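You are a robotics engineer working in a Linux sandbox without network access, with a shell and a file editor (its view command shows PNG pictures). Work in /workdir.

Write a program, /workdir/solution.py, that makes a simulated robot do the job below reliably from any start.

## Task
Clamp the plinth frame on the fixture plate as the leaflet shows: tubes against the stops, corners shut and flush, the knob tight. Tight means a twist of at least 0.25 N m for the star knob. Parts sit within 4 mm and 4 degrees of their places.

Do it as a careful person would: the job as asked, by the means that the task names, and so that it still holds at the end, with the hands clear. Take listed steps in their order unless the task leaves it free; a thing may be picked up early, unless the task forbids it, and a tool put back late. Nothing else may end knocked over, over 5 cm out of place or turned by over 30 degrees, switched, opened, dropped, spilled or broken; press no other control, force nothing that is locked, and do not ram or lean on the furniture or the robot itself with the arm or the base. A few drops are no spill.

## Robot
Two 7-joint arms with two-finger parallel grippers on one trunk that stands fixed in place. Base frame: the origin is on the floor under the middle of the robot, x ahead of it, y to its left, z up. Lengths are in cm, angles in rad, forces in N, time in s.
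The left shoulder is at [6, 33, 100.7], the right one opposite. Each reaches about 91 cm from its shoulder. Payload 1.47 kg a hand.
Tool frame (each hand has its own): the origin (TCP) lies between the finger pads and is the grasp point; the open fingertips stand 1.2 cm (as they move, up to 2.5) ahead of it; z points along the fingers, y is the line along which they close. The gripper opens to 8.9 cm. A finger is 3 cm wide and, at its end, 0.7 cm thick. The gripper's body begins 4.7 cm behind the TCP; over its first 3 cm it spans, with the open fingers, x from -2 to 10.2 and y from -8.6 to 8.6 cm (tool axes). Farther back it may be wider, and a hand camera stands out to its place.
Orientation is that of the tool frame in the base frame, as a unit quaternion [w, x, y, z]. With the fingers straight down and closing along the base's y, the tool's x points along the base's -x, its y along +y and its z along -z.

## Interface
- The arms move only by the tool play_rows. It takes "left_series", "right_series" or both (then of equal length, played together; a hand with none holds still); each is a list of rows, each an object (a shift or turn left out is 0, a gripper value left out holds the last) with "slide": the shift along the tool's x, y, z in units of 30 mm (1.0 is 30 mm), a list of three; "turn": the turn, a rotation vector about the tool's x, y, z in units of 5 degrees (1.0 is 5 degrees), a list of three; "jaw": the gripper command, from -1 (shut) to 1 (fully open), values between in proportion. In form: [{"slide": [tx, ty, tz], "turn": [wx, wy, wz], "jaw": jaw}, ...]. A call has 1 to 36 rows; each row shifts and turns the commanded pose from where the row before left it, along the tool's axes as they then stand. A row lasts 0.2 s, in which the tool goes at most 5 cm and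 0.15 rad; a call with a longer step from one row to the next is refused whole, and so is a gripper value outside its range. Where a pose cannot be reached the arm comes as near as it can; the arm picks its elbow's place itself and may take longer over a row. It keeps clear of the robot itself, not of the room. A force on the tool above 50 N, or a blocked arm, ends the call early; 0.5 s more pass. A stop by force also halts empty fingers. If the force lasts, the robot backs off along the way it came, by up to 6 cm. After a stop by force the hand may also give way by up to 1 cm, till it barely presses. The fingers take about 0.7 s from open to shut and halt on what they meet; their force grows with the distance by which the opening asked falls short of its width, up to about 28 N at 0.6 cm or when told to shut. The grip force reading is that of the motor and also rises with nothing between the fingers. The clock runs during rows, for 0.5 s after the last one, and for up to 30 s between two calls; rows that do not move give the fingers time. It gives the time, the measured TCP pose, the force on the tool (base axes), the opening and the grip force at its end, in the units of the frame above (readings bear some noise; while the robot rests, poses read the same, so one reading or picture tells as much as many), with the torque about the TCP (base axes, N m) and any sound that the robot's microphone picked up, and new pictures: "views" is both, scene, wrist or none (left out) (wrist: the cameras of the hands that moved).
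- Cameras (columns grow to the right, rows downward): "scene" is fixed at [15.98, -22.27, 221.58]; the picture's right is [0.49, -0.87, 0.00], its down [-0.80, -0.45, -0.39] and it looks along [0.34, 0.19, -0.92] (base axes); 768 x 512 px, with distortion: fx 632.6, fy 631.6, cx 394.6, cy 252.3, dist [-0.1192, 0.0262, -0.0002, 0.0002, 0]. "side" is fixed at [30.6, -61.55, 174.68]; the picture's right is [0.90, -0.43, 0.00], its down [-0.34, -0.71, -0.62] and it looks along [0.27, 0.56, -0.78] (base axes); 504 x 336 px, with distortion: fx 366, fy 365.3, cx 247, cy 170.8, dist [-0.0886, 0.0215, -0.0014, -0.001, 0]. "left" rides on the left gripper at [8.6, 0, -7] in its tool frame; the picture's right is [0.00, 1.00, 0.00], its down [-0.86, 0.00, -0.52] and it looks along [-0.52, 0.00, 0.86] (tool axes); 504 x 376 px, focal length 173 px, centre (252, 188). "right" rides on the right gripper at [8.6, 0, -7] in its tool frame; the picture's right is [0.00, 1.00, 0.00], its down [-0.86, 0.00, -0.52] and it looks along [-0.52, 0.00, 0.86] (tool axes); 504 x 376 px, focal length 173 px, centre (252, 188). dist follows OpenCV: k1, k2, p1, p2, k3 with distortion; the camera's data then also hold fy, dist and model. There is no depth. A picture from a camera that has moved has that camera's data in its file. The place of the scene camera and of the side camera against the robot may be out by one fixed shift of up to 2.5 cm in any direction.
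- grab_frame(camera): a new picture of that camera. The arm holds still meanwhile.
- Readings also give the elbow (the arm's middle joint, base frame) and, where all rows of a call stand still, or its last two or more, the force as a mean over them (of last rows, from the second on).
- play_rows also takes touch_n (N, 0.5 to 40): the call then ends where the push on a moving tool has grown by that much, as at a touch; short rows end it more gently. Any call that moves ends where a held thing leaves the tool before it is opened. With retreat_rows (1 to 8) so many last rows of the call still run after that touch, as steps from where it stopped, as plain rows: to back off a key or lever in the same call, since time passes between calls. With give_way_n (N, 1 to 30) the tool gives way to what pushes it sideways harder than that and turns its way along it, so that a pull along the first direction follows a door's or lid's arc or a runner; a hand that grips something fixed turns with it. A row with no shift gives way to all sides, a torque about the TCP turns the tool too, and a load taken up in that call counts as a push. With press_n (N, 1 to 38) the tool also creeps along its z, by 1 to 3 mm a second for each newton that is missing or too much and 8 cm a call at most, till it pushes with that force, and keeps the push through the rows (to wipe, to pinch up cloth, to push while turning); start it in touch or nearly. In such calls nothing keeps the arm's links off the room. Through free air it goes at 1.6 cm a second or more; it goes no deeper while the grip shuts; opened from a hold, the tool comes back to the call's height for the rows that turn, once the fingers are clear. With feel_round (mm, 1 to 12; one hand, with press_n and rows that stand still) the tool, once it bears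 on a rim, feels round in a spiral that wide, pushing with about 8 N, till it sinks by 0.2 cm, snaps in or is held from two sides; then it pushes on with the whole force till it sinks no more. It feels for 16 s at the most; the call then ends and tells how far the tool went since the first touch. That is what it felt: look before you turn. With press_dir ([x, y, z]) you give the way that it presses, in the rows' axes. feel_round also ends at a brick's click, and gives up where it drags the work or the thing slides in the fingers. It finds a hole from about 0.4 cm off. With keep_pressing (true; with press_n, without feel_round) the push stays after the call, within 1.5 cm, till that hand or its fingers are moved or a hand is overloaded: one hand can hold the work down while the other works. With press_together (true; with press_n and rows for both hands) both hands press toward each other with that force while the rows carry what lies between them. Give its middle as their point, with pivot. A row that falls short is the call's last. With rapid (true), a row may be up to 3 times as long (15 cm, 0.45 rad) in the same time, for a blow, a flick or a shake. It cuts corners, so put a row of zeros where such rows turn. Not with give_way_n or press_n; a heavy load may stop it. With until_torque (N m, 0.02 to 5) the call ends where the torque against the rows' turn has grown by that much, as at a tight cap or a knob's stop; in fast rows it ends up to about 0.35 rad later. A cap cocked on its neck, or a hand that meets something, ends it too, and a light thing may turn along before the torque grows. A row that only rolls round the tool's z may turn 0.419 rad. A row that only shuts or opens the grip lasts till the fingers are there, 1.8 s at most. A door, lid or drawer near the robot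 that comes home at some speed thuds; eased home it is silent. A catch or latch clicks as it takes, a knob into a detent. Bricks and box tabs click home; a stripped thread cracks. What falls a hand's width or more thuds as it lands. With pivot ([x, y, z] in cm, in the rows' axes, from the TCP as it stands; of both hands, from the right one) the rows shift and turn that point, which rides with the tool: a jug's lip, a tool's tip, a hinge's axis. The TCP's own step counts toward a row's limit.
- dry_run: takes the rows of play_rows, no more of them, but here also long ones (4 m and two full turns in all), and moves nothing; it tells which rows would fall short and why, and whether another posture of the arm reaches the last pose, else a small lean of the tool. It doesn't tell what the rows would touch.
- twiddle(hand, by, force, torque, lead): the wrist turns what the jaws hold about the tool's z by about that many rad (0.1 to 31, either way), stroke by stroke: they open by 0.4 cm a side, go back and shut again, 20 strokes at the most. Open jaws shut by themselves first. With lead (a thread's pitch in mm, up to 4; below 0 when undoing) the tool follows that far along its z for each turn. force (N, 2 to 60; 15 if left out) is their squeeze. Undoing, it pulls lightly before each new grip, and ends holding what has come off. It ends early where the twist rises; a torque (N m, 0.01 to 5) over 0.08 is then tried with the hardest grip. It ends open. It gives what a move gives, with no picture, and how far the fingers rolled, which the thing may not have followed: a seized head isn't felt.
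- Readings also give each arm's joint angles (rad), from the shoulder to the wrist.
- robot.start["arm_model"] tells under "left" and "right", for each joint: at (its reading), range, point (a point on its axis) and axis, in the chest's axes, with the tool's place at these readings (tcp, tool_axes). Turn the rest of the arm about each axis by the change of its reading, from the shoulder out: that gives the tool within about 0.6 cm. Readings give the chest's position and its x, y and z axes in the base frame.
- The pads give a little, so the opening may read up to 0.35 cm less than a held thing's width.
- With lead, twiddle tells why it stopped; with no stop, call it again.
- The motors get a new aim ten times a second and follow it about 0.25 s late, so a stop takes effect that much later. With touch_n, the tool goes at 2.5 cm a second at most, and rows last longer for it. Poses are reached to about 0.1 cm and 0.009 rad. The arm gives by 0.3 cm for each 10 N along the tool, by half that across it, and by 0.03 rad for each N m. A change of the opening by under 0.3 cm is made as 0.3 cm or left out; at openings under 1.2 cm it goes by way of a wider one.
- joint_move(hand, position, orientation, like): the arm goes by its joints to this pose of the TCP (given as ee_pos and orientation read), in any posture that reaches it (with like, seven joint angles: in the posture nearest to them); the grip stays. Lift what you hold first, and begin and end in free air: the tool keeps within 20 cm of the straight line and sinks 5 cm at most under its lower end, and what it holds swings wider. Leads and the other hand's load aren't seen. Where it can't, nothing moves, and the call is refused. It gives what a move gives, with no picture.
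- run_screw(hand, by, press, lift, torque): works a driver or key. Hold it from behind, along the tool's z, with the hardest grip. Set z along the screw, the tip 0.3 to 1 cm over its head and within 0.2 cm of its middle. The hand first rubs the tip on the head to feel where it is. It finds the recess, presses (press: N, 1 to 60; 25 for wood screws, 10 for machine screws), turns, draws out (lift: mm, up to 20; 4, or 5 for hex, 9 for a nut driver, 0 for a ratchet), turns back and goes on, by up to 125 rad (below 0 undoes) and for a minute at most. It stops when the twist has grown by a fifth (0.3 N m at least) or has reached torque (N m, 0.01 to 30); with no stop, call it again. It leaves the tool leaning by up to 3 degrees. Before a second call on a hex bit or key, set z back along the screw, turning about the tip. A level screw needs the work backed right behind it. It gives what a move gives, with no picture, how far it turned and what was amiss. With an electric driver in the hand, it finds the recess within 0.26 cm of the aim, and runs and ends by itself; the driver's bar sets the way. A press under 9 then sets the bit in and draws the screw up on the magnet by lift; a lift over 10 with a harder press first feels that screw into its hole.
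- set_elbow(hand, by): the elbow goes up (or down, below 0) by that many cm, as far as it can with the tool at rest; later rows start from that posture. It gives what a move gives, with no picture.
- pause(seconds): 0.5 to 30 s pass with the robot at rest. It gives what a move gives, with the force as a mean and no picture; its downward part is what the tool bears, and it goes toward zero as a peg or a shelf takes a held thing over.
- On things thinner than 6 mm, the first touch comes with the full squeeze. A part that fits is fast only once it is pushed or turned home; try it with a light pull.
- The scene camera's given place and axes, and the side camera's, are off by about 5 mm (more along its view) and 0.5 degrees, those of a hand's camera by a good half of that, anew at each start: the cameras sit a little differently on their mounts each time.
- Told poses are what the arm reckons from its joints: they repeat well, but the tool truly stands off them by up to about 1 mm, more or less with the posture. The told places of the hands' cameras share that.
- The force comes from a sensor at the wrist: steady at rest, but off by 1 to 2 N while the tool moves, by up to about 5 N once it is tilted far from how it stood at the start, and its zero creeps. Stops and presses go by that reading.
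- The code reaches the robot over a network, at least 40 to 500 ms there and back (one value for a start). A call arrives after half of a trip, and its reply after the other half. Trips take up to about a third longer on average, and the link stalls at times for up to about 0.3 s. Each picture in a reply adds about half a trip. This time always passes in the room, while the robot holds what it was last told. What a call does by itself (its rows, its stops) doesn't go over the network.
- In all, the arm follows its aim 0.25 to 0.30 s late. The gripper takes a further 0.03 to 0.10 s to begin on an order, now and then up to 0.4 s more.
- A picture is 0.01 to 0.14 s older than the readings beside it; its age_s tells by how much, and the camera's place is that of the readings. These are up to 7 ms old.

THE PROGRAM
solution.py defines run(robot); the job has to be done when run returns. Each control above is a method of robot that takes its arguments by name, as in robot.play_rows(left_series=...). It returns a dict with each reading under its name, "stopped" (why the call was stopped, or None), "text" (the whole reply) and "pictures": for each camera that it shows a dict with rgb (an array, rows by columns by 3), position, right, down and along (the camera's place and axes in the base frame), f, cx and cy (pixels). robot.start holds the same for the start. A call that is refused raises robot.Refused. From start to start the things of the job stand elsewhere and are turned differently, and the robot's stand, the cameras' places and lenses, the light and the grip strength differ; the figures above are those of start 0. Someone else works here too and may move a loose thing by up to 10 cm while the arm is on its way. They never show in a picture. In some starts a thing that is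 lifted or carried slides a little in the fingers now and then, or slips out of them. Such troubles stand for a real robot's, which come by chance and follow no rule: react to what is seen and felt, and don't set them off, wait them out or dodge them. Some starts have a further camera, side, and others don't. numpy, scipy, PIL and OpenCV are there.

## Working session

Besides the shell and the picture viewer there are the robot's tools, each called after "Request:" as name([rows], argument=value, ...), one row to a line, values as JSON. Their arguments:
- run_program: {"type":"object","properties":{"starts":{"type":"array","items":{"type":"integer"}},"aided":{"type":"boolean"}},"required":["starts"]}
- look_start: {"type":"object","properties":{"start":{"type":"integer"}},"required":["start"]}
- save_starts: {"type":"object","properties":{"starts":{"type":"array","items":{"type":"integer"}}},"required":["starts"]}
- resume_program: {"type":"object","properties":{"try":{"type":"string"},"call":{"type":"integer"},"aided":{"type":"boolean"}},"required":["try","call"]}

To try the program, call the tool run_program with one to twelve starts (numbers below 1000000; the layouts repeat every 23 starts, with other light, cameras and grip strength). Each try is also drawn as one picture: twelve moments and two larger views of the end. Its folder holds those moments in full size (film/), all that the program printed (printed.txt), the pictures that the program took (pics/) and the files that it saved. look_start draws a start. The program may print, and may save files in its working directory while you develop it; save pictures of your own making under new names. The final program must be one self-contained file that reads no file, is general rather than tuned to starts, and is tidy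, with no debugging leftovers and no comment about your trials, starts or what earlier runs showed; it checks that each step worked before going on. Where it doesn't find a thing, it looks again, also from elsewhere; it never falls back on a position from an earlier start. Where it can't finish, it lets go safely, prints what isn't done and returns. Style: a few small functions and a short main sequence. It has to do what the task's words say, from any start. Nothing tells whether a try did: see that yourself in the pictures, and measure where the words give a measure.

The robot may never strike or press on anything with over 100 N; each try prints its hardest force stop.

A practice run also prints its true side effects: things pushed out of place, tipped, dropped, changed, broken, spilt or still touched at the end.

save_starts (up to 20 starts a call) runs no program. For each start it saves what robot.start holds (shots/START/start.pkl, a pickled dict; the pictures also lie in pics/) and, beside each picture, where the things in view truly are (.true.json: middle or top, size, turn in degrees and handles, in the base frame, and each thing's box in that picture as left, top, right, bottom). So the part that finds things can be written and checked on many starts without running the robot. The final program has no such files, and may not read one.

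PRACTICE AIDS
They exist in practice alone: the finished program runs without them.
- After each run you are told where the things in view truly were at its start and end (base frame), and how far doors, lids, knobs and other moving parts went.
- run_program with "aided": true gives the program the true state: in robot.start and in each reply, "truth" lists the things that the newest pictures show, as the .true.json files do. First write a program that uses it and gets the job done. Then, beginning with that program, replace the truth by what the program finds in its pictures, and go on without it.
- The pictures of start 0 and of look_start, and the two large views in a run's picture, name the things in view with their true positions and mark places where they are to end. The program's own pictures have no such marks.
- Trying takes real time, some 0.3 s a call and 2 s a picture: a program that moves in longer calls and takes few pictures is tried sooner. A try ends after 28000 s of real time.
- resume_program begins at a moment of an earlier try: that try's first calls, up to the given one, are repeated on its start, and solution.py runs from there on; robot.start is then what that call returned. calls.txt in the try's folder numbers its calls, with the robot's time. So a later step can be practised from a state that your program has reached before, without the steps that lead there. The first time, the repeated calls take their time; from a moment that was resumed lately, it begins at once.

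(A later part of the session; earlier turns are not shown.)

Request:
run_program(starts=[0,1,2,3,4,5,6,7,8,9,10,11], aided=true)

```text
start 0: the program ran to its end; ended at 45 s after 27 calls; force stops 0; side effects: none; picture: runs/007_start0/film.png
truly, at the start (base frame, cm): locating stop middle [61.4, -11.2, 76.5], turned 46.0 degrees; locating stop middle [72.0, -22.8, 76.9], turned -95.0 degrees; locating stop middle [65.9, -27.9, 76.9], turned -95.0 degrees; locating stop middle [84.1, -29.3, 76.5], turned 5.0 degrees; long tube middle [56.8, 27.3, 75.0], turned 5.0 degrees; short tube middle [57.0, 40.8, 75.0], turned -171.0 degrees; short tube middle [83.6, 33.7, 75.0], turned -162.0 degrees; long tube middle [59.7, 35.3, 75.0], turned -5.0 degrees; clamp bar middle [63.1, -34.0, 74.6], turned 88.0 degrees; star knob middle [54.1, -14.8, 75.3], turned 35.0 degrees; push cap middle [55.5, 47.5, 74.8], turned -90.0 degrees; ball handle middle [61.5, 47.0, 76.5], turned -90.0 degrees; angle stop middle [68.5, 46.0, 76.5], turned -90.0 degrees; bending lever middle [60.7, 53.5, 76.2], turned 0.0 degrees; tall stop middle [73.5, 46.0, 77.3], turned -90.0 degrees; short stop rack middle [71.0, 46.0, 75.0], turned -90.0 degrees
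truly, at the end (base frame, cm): locating stop middle [61.4, -11.2, 76.5], turned 46.0 degrees; locating stop middle [72.0, -22.8, 76.9], turned -95.0 degrees; locating stop middle [65.9, -27.9, 76.9], turned -95.0 degrees; locating stop middle [84.1, -29.3, 76.5], turned 5.0 degrees; long tube middle [56.8, 27.3, 75.0], turned 5.0 degrees; short tube middle [57.0, 40.8, 75.0], turned -171.0 degrees; short tube middle [83.6, 33.7, 75.0], turned -162.0 degrees; long tube middle [59.7, 35.3, 75.0], turned -5.0 degrees; clamp bar middle [63.1, -34.0, 74.6], turned 88.0 degrees; star knob middle [54.1, -14.8, 75.3], turned 35.0 degrees; ball handle middle [61.5, 47.0, 76.5], turned -90.0 degrees; push cap middle [55.5, 47.5, 74.8], turned -90.0 degrees; angle stop middle [68.5, 46.0, 76.5], turned -90.0 degrees; bending lever middle [60.7, 53.5, 76.2], turned 0.0 degrees; tall stop middle [73.5, 46.0, 77.3], turned -90.0 degrees; short stop rack middle [71.0, 46.0, 75.0], turned -90.0 degrees
jm left [55.99 38.04 96.96] [0.258, 0.113, -0.375, 1.908, 0.047, 1.126, -0.136] None
jm right [ 56.02 -37.98  96.99] [0.161, 0.113, -0.271, 1.902, 0.031, 1.133, -0.12] None
[0.391, 0.459, 0.019, 1.595, -0.01, 1.086, 1.293]
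[0.241, 0.501, 0.393, 1.571, -0.202, 1.114, 1.21]

start 1: the program ran to its end; ended at 52 s after 27 calls; force stops 0; side effects: none; picture: runs/007_start1/film.png
truly, at the start (base frame, cm): locating stop middle [69.1, -21.0, 76.9], turned -90.0 degrees; locating stop middle [61.5, -14.7, 76.5], turned -34.0 degrees; locating stop middle [69.1, -26.6, 76.9], turned -90.0 degrees; locating stop middle [80.9, -26.6, 76.5], turned 33.0 degrees; long tube middle [60.9, 25.8, 75.0], turned -6.0 degrees; short tube middle [54.5, 37.8, 75.0], turned 8.0 degrees; short tube middle [82.1, 33.8, 75.0], turned -127.0 degrees; long tube middle [64.9, 33.2, 75.0], turned -2.0 degrees; clamp bar middle [43.8, -11.5, 74.6], turned 3.0 degrees; star knob middle [51.9, -11.1, 75.3], turned 61.0 degrees; push cap middle [55.5, 47.5, 74.8], turned -90.0 degrees; ball handle middle [61.5, 47.0, 76.5], turned -90.0 degrees
truly, at the end (base frame, cm): locating stop middle [69.1, -21.0, 76.9], turned -90.0 degrees; locating stop middle [61.5, -14.7, 76.5], turned -34.0 degrees; locating stop middle [69.1, -26.6, 76.9], turned -90.0 degrees; locating stop middle [80.9, -26.6, 76.5], turned 33.0 degrees; long tube middle [60.9, 25.8, 75.0], turned -6.0 degrees; short tube middle [54.5, 37.8, 75.0], turned 8.0 degrees; short tube middle [82.1, 33.8, 75.0], turned -127.0 degrees; long tube middle [64.9, 33.2, 75.0], turned -2.0 degrees; clamp bar middle [43.8, -11.5, 74.6], turned 3.0 degrees; star knob middle [51.9, -11.1, 75.3], turned 61.0 degrees; ball handle middle [61.5, 47.0, 76.5], turned -90.0 degrees; push cap middle [55.5, 47.5, 74.8], turned -90.0 degrees; angle stop middle [68.5, 46.0, 76.5], turned -90.0 degrees; bending lever middle [60.7, 53.5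, 76.2], turned 0.0 degrees; tall stop middle [73.5, 46.0, 77.3], turned -90.0 degrees; short stop rack middle [71.0, 46.0, 75.0], turned -90.0 degrees
jm left [56.03 38.04 97.02] [0.25, 0.113, -0.367, 1.904, 0.047, 1.127, -0.138] None
jm right [ 56.02 -37.97  97.01] [0.15, 0.11, -0.26, 1.904, 0.026, 1.129, -0.115] None
[0.387, 0.463, 0.026, 1.59, -0.016, 1.087, 1.295]
[0.225, 0.501, 0.414, 1.576, -0.218, 1.11, 1.213]

start 2: the program ran to its end; ended at 44 s after 27 calls; force stops 0; side effects: none; picture: runs/007_start2/film.png
truly, at the start (base frame, cm): locating stop middle [68.1, -12.8, 76.5], turned 5.0 degrees; locating stop middle [81.7, -23.5, 75.3], turned -87.0 degrees; locating stop middle [59.4, -30.7, 76.5], turned -86.0 degrees; locating stop middle [85.8, -27.2, 76.5], turned 143.0 degrees; long tube middle [60.8, 27.3, 75.0], turned 174.0 degrees; short tube middle [42.6, 37.0, 75.0], turned 154.0 degrees; short tube middle [73.5, 38.3, 75.0], turned -22.0 degrees; long tube middle [65.0, 32.0, 75.0], turned 0.0 degrees; clamp bar middle [45.4, 0.6, 74.6], turned 111.0 degrees; star knob middle [60.7, -22.7, 75.3], turned -99.0 degrees; push cap middle [55.5, 47.5, 74.8], turned -90.0 degrees; ball handle middle [61.5, 47.0, 76.5], turned -90.0 degrees
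truly, at the end (base frame, cm): locating stop middle [68.1, -12.8, 76.5], turned 5.0 degrees; locating stop middle [81.7, -23.5, 75.3], turned -87.0 degrees; locating stop middle [59.4, -30.7, 76.5], turned -86.0 degrees; locating stop middle [85.8, -27.2, 76.5], turned 143.0 degrees; long tube middle [60.8, 27.3, 75.0], turned 174.0 degrees; short tube middle [42.6, 37.0, 75.0], turned 154.0 degrees; short tube middle [73.5, 38.3, 75.0], turned -22.0 degrees; long tube middle [65.0, 32.0, 75.0], turned 0.0 degrees; clamp bar middle [45.4, 0.6, 74.6], turned 111.0 degrees; star knob middle [60.7, -22.7, 75.3], turned -99.0 degrees; ball handle middle [61.5, 47.0, 76.5], turned -90.0 degrees; push cap middle [55.5, 47.5, 74.8], turned -90.0 degrees; angle stop middle [68.5, 46.0, 76.5], turned -90.0 degrees; bending lever middle [60.7, 53.5, 76.2], turned 0.0 degrees; tall stop middle [73.5, 46.0, 77.3], turned -90.0 degrees; short stop rack middle [71.0, 46.0, 75.0], turned -90.0 degrees
jm left [55.98 38.01 96.96] [0.241, 0.115, -0.356, 1.904, 0.042, 1.129, -0.127] None
jm right [ 56.03 -38.05  96.99] [0.175, 0.115, -0.288, 1.897, 0.035, 1.136, -0.129] None
[0.382, 0.464, 0.033, 1.587, -0.017, 1.093, 1.292]
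[0.234, 0.496, 0.401, 1.58, -0.209, 1.105, 1.213]

start 3: the program ran to its end; ended at 45 s after 27 calls; force stops 0; side effects: none; picture: runs/007_start3/film.png
truly, at the start (base frame, cm): locating stop middle [69.2, -20.7, 76.9], turned -90.0 degrees; locating stop middle [73.0, -12.6, 76.5], turned 92.0 degrees; locating stop middle [69.2, -26.3, 76.9], turned -90.0 degrees; locating stop middle [80.2, -21.8, 76.5], turned -83.0 degrees; long tube middle [49.8, 26.1, 75.0], turned -176.0 degrees; short tube middle [54.7, 40.5, 75.0], turned -58.0 degrees; short tube middle [78.4, 39.5, 75.0], turned 175.0 degrees; long tube middle [66.4, 31.2, 75.0], turned 0.0 degrees; clamp bar middle [48.8, -19.6, 74.6], turned -163.0 degrees; star knob middle [56.9, -19.2, 75.3], turned -127.0 degrees
truly, at the end (base frame, cm): locating stop middle [69.2, -20.7, 76.9], turned -90.0 degrees; locating stop middle [73.0, -12.6, 76.5], turned 92.0 degrees; locating stop middle [69.2, -26.3, 76.9], turned -90.0 degrees; locating stop middle [80.2, -21.8, 76.5], turned -83.0 degrees; long tube middle [49.8, 26.1, 75.0], turned -176.0 degrees; short tube middle [54.7, 40.5, 75.0], turned -58.0 degrees; short tube middle [78.4, 39.5, 75.0], turned 175.0 degrees; long tube middle [66.4, 31.2, 75.0], turned 0.0 degrees; clamp bar middle [48.8, -19.6, 74.6], turned -163.0 degrees; star knob middle [56.9, -19.2, 75.3], turned -127.0 degrees; ball handle middle [61.5, 47.0, 76.5], turned -90.0 degrees; push cap middle [55.5, 47.5, 74.8], turned -90.0 degrees; angle stop middle [68.5, 46.0, 76.5], turned -90.0 degrees; bending lever middle [60.7, 53.5, 76.2], turned 0.0 degrees; tall stop middle [73.5, 46.0, 77.3], turned -90.0 degrees; short stop rack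 middle [71.0, 46.0, 75.0], turned -90.0 degrees
jm left [56.04 38.02 97.01] [0.311, 0.119, -0.429, 1.902, 0.052, 1.131, -0.138] None
jm right [ 55.98 -38.06  97.01] [0.246, 0.113, -0.365, 1.904, 0.049, 1.131, -0.138] None
[0.393, 0.466, 0.017, 1.587, -0.01, 1.093, 1.292]
[0.244, 0.499, 0.391, 1.571, -0.204, 1.115, 1.206]

start 4: the program ran to its end; ended at 46 s after 27 calls; force stops 0; side effects: none; picture: runs/007_start4/film.png
truly, at the start (base frame, cm): locating stop middle [69.2, -15.7, 76.9], turned -90.0 degrees; locating stop middle [85.2, -21.7, 76.5], turned -52.0 degrees; locating stop middle [69.2, -21.3, 76.9], turned -90.0 degrees; locating stop middle [73.6, -29.2, 75.2], turned -1.0 degrees; long tube middle [56.0, 28.8, 75.0], turned 171.0 degrees; short tube middle [65.1, 44.7, 75.0], turned 10.0 degrees; short tube middle [84.4, 45.0, 75.0], turned -82.0 degrees; long tube middle [66.6, 37.7, 75.0], turned -3.0 degrees; clamp bar middle [53.1, -16.8, 74.6], turned 151.0 degrees; star knob middle [61.5, -12.8, 75.3], turned 72.0 degrees; push cap middle [55.5, 52.5, 74.8], turned -90.0 degrees; bending lever middle [60.7, 58.5, 76.2], turned 0.0 degrees; ball handle middle [61.5, 52.0, 76.5], turned -90.0 degrees; angle stop middle [68.5, 51.0, 76.5], turned -90.0 degrees
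truly, at the end (base frame, cm): locating stop middle [69.2, -15.7, 76.9], turned -90.0 degrees; locating stop middle [85.2, -21.7, 76.5], turned -52.0 degrees; locating stop middle [69.2, -21.3, 76.9], turned -90.0 degrees; locating stop middle [73.6, -29.2, 75.2], turned -1.0 degrees; long tube middle [56.0, 28.8, 75.0], turned 171.0 degrees; short tube middle [65.1, 44.7, 75.0], turned 10.0 degrees; short tube middle [84.4, 45.0, 75.0], turned -82.0 degrees; long tube middle [66.6, 37.7, 75.0], turned -3.0 degrees; clamp bar middle [53.1, -16.8, 74.6], turned 151.0 degrees; star knob middle [61.5, -12.8, 75.3], turned 72.0 degrees; ball handle middle [61.5, 52.0, 76.5], turned -90.0 degrees; push cap middle [55.5, 52.5, 74.8], turned -90.0 degrees; angle stop middle [68.5, 51.0, 76.5], turned -90.0 degrees; tall stop middle [73.5, 51.0, 77.3], turned -90.0 degrees; square stop rack middle [72.0, -18.5, 75.2], turned -90.0 degrees; short stop rack middle [71.0, 51.0, 75.0], turned -90.0 degrees
jm left [56.05 38.   97.02] [0.162, 0.115, -0.274, 1.899, 0.031, 1.136, -0.126] None
jm right [ 55.99 -37.92  97.02] [0.108, 0.108, -0.215, 1.904, 0.023, 1.129, -0.113] None
[0.347, 0.466, 0.077, 1.587, -0.038, 1.093, 1.307]
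[0.15, 0.518, 0.506, 1.576, -0.267, 1.115, 1.246]

start 5: the program ran to its end; ended at 50 s after 27 calls; force stops 0; side effects: none; picture: runs/007_start5/film.png
truly, at the start (base frame, cm): locating stop middle [69.2, -20.7, 76.9], turned -90.0 degrees; locating stop middle [69.1, -11.4, 76.5], turned -22.0 degrees; locating stop middle [69.2, -26.3, 76.9], turned -90.0 degrees; locating stop middle [82.8, -32.2, 76.5], turned 129.0 degrees; long tube middle [62.8, 24.0, 75.0], turned 6.0 degrees; short tube middle [48.5, 38.6, 75.0], turned -16.0 degrees; short tube middle [90.6, 36.5, 75.0], turned 38.0 degrees; long tube middle [64.4, 31.1, 75.0], turned 4.0 degrees; clamp bar middle [55.1, -25.9, 74.6], turned 25.0 degrees; star knob middle [45.4, -13.8, 75.3], turned 20.0 degrees; push cap middle [55.5, 47.5, 74.8], turned -90.0 degrees; ball handle middle [61.5, 47.0, 76.5], turned -90.0 degrees; angle stop middle [68.5, 46.0, 76.5], turned -90.0 degrees; tall stop middle [73.5, 46.0, 77.3], turned -90.0 degrees; short stop rack middle [71.0, 46.0, 75.0], turned -90.0 degrees; bending lever middle [60.7, 53.5, 76.2], turned 0.0 degrees
truly, at the end (base frame, cm): locating stop middle [69.2, -20.7, 76.9], turned -90.0 degrees; locating stop middle [69.1, -11.4, 76.5], turned -22.0 degrees; locating stop middle [69.2, -26.3, 76.9], turned -90.0 degrees; locating stop middle [82.8, -32.2, 76.5], turned 129.0 degrees; long tube middle [62.8, 24.0, 75.0], turned 6.0 degrees; short tube middle [48.5, 38.6, 75.0], turned -16.0 degrees; short tube middle [90.6, 36.5, 75.0], turned 38.0 degrees; long tube middle [64.4, 31.1, 75.0], turned 4.0 degrees; clamp bar middle [55.1, -25.9, 74.6], turned 25.0 degrees; star knob middle [45.4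, -13.8, 75.3], turned 20.0 degrees; ball handle middle [61.5, 47.0, 76.5], turned -90.0 degrees; push cap middle [55.5, 47.5, 74.8], turned -90.0 degrees; angle stop middle [68.5, 46.0, 76.5], turned -90.0 degrees; bending lever middle [60.7, 53.5, 76.2], turned 0.0 degrees; tall stop middle [73.5, 46.0, 77.3], turned -90.0 degrees; short stop rack middle [71.0, 46.0, 75.0], turned -90.0 degrees
jm left [56.02 38.06 97.  ] [0.297, 0.119, -0.417, 1.902, 0.054, 1.131, -0.14] None
jm right [ 55.98 -38.    97.  ] [0.108, 0.108, -0.216, 1.908, 0.023, 1.126, -0.115] None
[0.389, 0.464, 0.021, 1.588, -0.01, 1.091, 1.288]
[0.241, 0.499, 0.391, 1.573, -0.204, 1.112, 1.211]

start 6: the program ran to its end; ended at 47 s after 27 calls; force stops 0; side effects: none; picture: runs/007_start6/film.png
truly, at the start (base frame, cm): locating stop middle [69.7, -12.3, 76.5], turned 158.0 degrees; locating stop middle [86.8, -21.5, 76.5], turned -78.0 degrees; locating stop middle [69.2, -26.3, 76.9], turned -90.0 degrees; locating stop middle [81.3, -29.9, 76.5], turned 4.0 degrees; long tube middle [62.3, 26.2, 75.0], turned 5.0 degrees; short tube middle [59.9, 39.2, 75.0], turned 70.0 degrees; short tube middle [89.3, 35.8, 75.0], turned -34.0 degrees; long tube middle [63.9, 31.4, 75.0], turned 3.0 degrees; clamp bar middle [41.2, -19.6, 74.6], turned 62.0 degrees; star knob middle [59.1, -10.7, 75.3], turned -160.0 degrees; push cap middle [55.5, 47.5, 74.8], turned -90.0 degrees; square stop rack middle [72.0, -23.5, 75.2], turned -90.0 degrees; ball handle middle [61.5, 47.0, 76.5], turned -90.0 degrees
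truly, at the end (base frame, cm): locating stop middle [69.7, -12.3, 76.5], turned 158.0 degrees; locating stop middle [86.8, -21.5, 76.5], turned -78.0 degrees; locating stop middle [69.2, -26.3, 76.9], turned -90.0 degrees; locating stop middle [81.3, -29.9, 76.5], turned 4.0 degrees; long tube middle [62.3, 26.2, 75.0], turned 5.0 degrees; short tube middle [59.9, 39.2, 75.0], turned 70.0 degrees; short tube middle [89.3, 35.8, 75.0], turned -34.0 degrees; long tube middle [63.9, 31.4, 75.0], turned 3.0 degrees; clamp bar middle [41.2, -19.6, 74.6], turned 62.0 degrees; star knob middle [59.1, -10.7, 75.3], turned -160.0 degrees; ball handle middle [61.5, 47.0, 76.5], turned -90.0 degrees; push cap middle [55.5, 47.5, 74.8], turned -90.0 degrees; angle stop middle [68.5, 46.0, 76.5], turned -90.0 degrees; bending lever middle [60.7, 53.5, 76.2], turned 0.0 degrees; tall stop middle [73.5, 46.0, 77.3], turned -90.0 degrees; short stop rack middle [71.0, 46.0, 75.0], turned -90.0 degrees
jm left [56.02 38.08 96.99] [0.26, 0.115, -0.379, 1.902, 0.052, 1.131, -0.141] None
jm right [ 56.01 -38.    96.98] [0.26, 0.115, -0.377, 1.904, 0.049, 1.129, -0.138] None
[0.4, 0.464, 0.01, 1.587, -0.002, 1.094, 1.283]
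[0.223, 0.501, 0.415, 1.576, -0.218, 1.112, 1.215]

start 7: the program ran to its end; ended at 43 s after 27 calls; force stops 0; side effects: none; picture: runs/007_start7/film.png
truly, at the start (base frame, cm): locating stop middle [66.0, -12.9, 76.9], turned -77.0 degrees; locating stop middle [71.5, -11.6, 76.9], turned -77.0 degrees; locating stop middle [67.9, -25.6, 76.5], turned -105.0 degrees; locating stop middle [91.0, -23.2, 76.5], turned 80.0 degrees; long tube middle [57.6, 25.7, 75.0], turned -7.0 degrees; short tube middle [48.5, 39.2, 75.0], turned 164.0 degrees; short tube middle [81.7, 38.5, 75.0], turned -142.0 degrees; long tube middle [67.2, 32.0, 75.0], turned 1.0 degrees; clamp bar middle [44.6, -13.2, 74.6], turned 42.0 degrees; star knob middle [55.1, -20.4, 75.3], turned 126.0 degrees; square stop rack middle [69.4, -15.0, 75.2], turned -77.0 degrees
truly, at the end (base frame, cm): locating stop middle [66.0, -12.9, 76.9], turned -77.0 degrees; locating stop middle [71.5, -11.6, 76.9], turned -77.0 degrees; locating stop middle [67.9, -25.6, 76.5], turned -105.0 degrees; locating stop middle [91.0, -23.2, 76.5], turned 80.0 degrees; long tube middle [57.6, 25.7, 75.0], turned -7.0 degrees; short tube middle [48.5, 39.2, 75.0], turned 164.0 degrees; short tube middle [81.7, 38.5, 75.0], turned -142.0 degrees; long tube middle [67.2, 32.0, 75.0], turned 1.0 degrees; clamp bar middle [44.6, -13.2, 74.6], turned 42.0 degrees; star knob middle [55.1, -20.4, 75.3], turned 126.0 degrees; ball handle middle [61.5, 47.0, 76.5], turned -90.0 degrees; push cap middle [55.5, 47.5, 74.8], turned -90.0 degrees; angle stop middle [68.5, 46.0, 76.5], turned -90.0 degrees; square stop rack middle [69.4, -15.0, 75.2], turned -77.0 degrees; bending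 lever middle [60.7, 53.5, 76.2], turned 0.0 degrees; tall stop middle [73.5, 46.0, 77.3], turned -90.0 degrees
jm left [56.04 38.05 97.05] [0.283, 0.12, -0.403, 1.895, 0.056, 1.138, -0.141] None
jm right [ 56.07 -38.04  96.97] [0.295, 0.119, -0.415, 1.902, 0.056, 1.131, -0.141] None
[0.391, 0.463, 0.021, 1.59, -0.01, 1.087, 1.292]
[0.241, 0.499, 0.393, 1.574, -0.208, 1.114, 1.211]

start 8: the program ran to its end; ended at 52 s after 27 calls; force stops 0; side effects: none; picture: runs/007_start8/film.png
truly, at the start (base frame, cm): locating stop middle [69.2, -20.7, 76.9], turned -90.0 degrees; locating stop middle [70.3, -14.7, 76.5], turned -166.0 degrees; locating stop middle [77.8, -31.6, 76.5], turned -1.0 degrees; locating stop middle [81.8, -26.8, 76.5], turned 65.0 degrees; long tube middle [53.6, 24.3, 75.0], turned -171.0 degrees; short tube middle [60.5, 40.5, 75.0], turned -2.0 degrees; short tube middle [84.7, 37.7, 75.0], turned 125.0 degrees; long tube middle [58.2, 31.9, 75.0], turned 6.0 degrees; clamp bar middle [59.6, -13.4, 74.6], turned 134.0 degrees; star knob middle [45.3, -18.1, 75.3], turned 3.0 degrees; push cap middle [55.5, 47.5, 74.8], turned -90.0 degrees; ball handle middle [61.5, 47.0, 76.5], turned -90.0 degrees
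truly, at the end (base frame, cm): locating stop middle [69.2, -20.7, 76.9], turned -90.0 degrees; locating stop middle [70.3, -14.7, 76.5], turned -166.0 degrees; locating stop middle [77.8, -31.6, 76.5], turned -1.0 degrees; locating stop middle [81.8, -26.8, 76.5], turned 65.0 degrees; long tube middle [53.6, 24.3, 75.0], turned -171.0 degrees; short tube middle [60.5, 40.5, 75.0], turned -2.0 degrees; short tube middle [84.7, 37.7, 75.0], turned 125.0 degrees; long tube middle [58.2, 31.9, 75.0], turned 6.0 degrees; clamp bar middle [59.6, -13.4, 74.6], turned 134.0 degrees; star knob middle [45.3, -18.1, 75.3], turned 3.0 degrees; ball handle middle [61.5, 47.0, 76.5], turned -90.0 degrees; push cap middle [55.5, 47.5, 74.8], turned -90.0 degrees; angle stop middle [68.5, 46.0, 76.5], turned -90.0 degrees; bending lever middle [60.7, 53.5, 76.2], turned 0.0 degrees; tall stop middle [73.5, 46.0, 77.3], turned -90.0 degrees; short stop rack middle [71.0, 46.0, 75.0], turned -90.0 degrees
jm left [56.01 38.   96.99] [0.264, 0.117, -0.382, 1.902, 0.052, 1.133, -0.138] None
jm right [ 55.99 -37.9   96.98] [0.178, 0.112, -0.288, 1.904, 0.031, 1.131, -0.12] None
[0.4, 0.463, 0.012, 1.59, -0.007, 1.087, 1.288]
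[0.236, 0.499, 0.4, 1.571, -0.208, 1.119, 1.208]

start 9: the program ran to its end; ended at 43 s after 27 calls; force stops 0; side effects: none; picture: runs/007_start9/film.png
truly, at the start (base frame, cm): locating stop middle [67.4, -22.7, 76.9], turned -76.0 degrees; locating stop middle [73.3, -11.9, 76.5], turned -13.0 degrees; locating stop middle [68.8, -28.1, 76.9], turned -76.0 degrees; locating stop middle [90.4, -19.3, 76.5], turned 177.0 degrees; long tube middle [62.2, 24.3, 75.0], turned 5.0 degrees; short tube middle [57.5, 38.2, 75.0], turned 91.0 degrees; short tube middle [92.9, 32.6, 75.0], turned -35.0 degrees; long tube middle [59.2, 31.1, 75.0], turned -2.0 degrees; clamp bar middle [53.1, -12.7, 74.6], turned 74.0 degrees; star knob middle [53.8, -24.7, 75.3], turned 18.0 degrees; square stop rack middle [70.8, -24.7, 75.2], turned -76.0 degrees
truly, at the end (base frame, cm): locating stop middle [67.4, -22.7, 76.9], turned -76.0 degrees; locating stop middle [73.3, -11.9, 76.5], turned -13.0 degrees; locating stop middle [68.8, -28.1, 76.9], turned -76.0 degrees; locating stop middle [90.4, -19.3, 76.5], turned 177.0 degrees; long tube middle [62.2, 24.3, 75.0], turned 5.0 degrees; short tube middle [57.5, 38.2, 75.0], turned 91.0 degrees; short tube middle [92.9, 32.6, 75.0], turned -35.0 degrees; long tube middle [59.2, 31.1, 75.0], turned -2.0 degrees; clamp bar middle [53.1, -12.7, 74.6], turned 74.0 degrees; star knob middle [53.8, -24.7, 75.3], turned 18.0 degrees; ball handle middle [61.5, 47.0, 76.5], turned -90.0 degrees; push cap middle [55.5, 47.5, 74.8], turned -90.0 degrees; angle stop middle [68.5, 46.0, 76.5], turned -90.0 degrees; bending lever middle [60.7, 53.5, 76.2], turned 0.0 degrees; tall stop middle [73.5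, 46.0, 77.3], turned -90.0 degrees; short stop rack middle [71.0, 46.0, 75.0], turned -90.0 degrees
jm left [56.02 38.04 97.  ] [0.244, 0.117, -0.361, 1.899, 0.045, 1.136, -0.129] None
jm right [ 55.99 -38.07  96.94] [0.241, 0.113, -0.36, 1.906, 0.047, 1.129, -0.136] None
[0.384, 0.461, 0.031, 1.593, -0.017, 1.086, 1.295]
[0.243, 0.494, 0.389, 1.58, -0.201, 1.107, 1.21]

start 10: the program ran to its end; ended at 49 s after 27 calls; force stops 0; side effects: none; picture: runs/007_start10/film.png
truly, at the start (base frame, cm): locating stop middle [72.4, -11.4, 76.5], turned 7.0 degrees; locating stop middle [83.9, -19.1, 76.5], turned 21.0 degrees; locating stop middle [62.7, -26.2, 76.5], turned -106.0 degrees; locating stop middle [76.7, -34.2, 75.2], turned 180.0 degrees; long tube middle [47.5, 25.2, 75.0], turned -177.0 degrees; short tube middle [44.7, 40.1, 75.0], turned 9.0 degrees; short tube middle [76.9, 40.6, 75.0], turned -4.0 degrees; long tube middle [65.9, 32.4, 75.0], turned 5.0 degrees; clamp bar middle [58.2, -13.4, 74.6], turned -64.0 degrees; star knob middle [45.7, -13.0, 75.3], turned -169.0 degrees; push cap middle [55.5, 47.5, 74.8], turned -90.0 degrees; ball handle middle [61.5, 47.0, 76.5], turned -90.0 degrees
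truly, at the end (base frame, cm): locating stop middle [72.4, -11.4, 76.5], turned 7.0 degrees; locating stop middle [83.9, -19.1, 76.5], turned 21.0 degrees; locating stop middle [62.7, -26.2, 76.5], turned -106.0 degrees; locating stop middle [76.7, -34.2, 75.2], turned 180.0 degrees; long tube middle [47.5, 25.2, 75.0], turned -177.0 degrees; short tube middle [44.7, 40.1, 75.0], turned 9.0 degrees; short tube middle [76.9, 40.6, 75.0], turned -4.0 degrees; long tube middle [65.9, 32.4, 75.0], turned 5.0 degrees; clamp bar middle [58.2, -13.4, 74.6], turned -64.0 degrees; star knob middle [45.7, -13.0, 75.3], turned -169.0 degrees; ball handle middle [61.5, 47.0, 76.5], turned -90.0 degrees; push cap middle [55.5, 47.5, 74.8], turned -90.0 degrees; angle stop middle [68.5, 46.0, 76.5], turned -90.0 degrees; bending lever middle [60.7, 53.5, 76.2], turned 0.0 degrees; tall stop middle [73.5, 46.0, 77.3], turned -90.0 degrees; short stop rack middle [71.0, 46.0, 75.0], turned -90.0 degrees
jm left [56.07 38.   97.04] [0.241, 0.115, -0.356, 1.901, 0.047, 1.131, -0.134] None
jm right [ 56.03 -37.94  96.93] [0.192, 0.11, -0.302, 1.908, 0.033, 1.126, -0.12] None
[0.382, 0.466, 0.033, 1.583, -0.017, 1.094, 1.297]
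[0.236, 0.497, 0.398, 1.576, -0.206, 1.11, 1.208]

start 11: the program ran to its end; ended at 42 s after 27 calls; force stops 0; side effects: none; picture: runs/007_start11/film.png
truly, at the start (base frame, cm): locating stop middle [74.5, -8.7, 75.2], turned -26.0 degrees; locating stop middle [85.3, -20.2, 76.5], turned -135.0 degrees; locating stop middle [67.5, -30.1, 76.5], turned 45.0 degrees; locating stop middle [84.1, -28.5, 76.5], turned -143.0 degrees; long tube middle [41.2, 18.7, 75.0], turned -138.0 degrees; short tube middle [54.7, 40.4, 75.0], turned 12.0 degrees; short tube middle [73.0, 35.7, 75.0], turned 2.0 degrees; long tube middle [65.2, 27.8, 75.0], turned -22.0 degrees; clamp bar middle [54.6, -12.3, 74.6], turned -112.0 degrees; star knob middle [53.5, -23.7, 75.3], turned -8.0 degrees
truly, at the end (base frame, cm): locating stop middle [74.5, -8.7, 75.2], turned -26.0 degrees; locating stop middle [85.3, -20.2, 76.5], turned -135.0 degrees; locating stop middle [67.5, -30.1, 76.5], turned 45.0 degrees; locating stop middle [84.1, -28.5, 76.5], turned -143.0 degrees; long tube middle [41.2, 18.7, 75.0], turned -138.0 degrees; short tube middle [54.7, 40.4, 75.0], turned 12.0 degrees; short tube middle [73.0, 35.7, 75.0], turned 2.0 degrees; long tube middle [65.2, 27.8, 75.0], turned -22.0 degrees; clamp bar middle [54.6, -12.3, 74.6], turned -112.0 degrees; star knob middle [53.5, -23.7, 75.3], turned -8.0 degrees; ball handle middle [61.5, 47.0, 76.5], turned -90.0 degrees; push cap middle [55.5, 47.5, 74.8], turned -90.0 degrees; angle stop middle [68.5, 46.0, 76.5], turned -90.0 degrees; bending lever middle [60.7, 53.5, 76.2], turned 0.0 degrees; square stop rack middle [69.3, -18.1, 75.2], turned -113.0 degrees; tall stop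 middle [73.5, 46.0, 77.3], turned -90.0 degrees
jm left [55.96 37.99 96.96] [0.304, 0.115, -0.421, 1.908, 0.051, 1.129, -0.134] None
jm right [ 56.02 -38.01  97.04] [0.234, 0.115, -0.351, 1.901, 0.047, 1.133, -0.133] None
[0.389, 0.461, 0.024, 1.592, -0.016, 1.087, 1.295]
[0.243, 0.503, 0.393, 1.569, -0.206, 1.119, 1.211]
```

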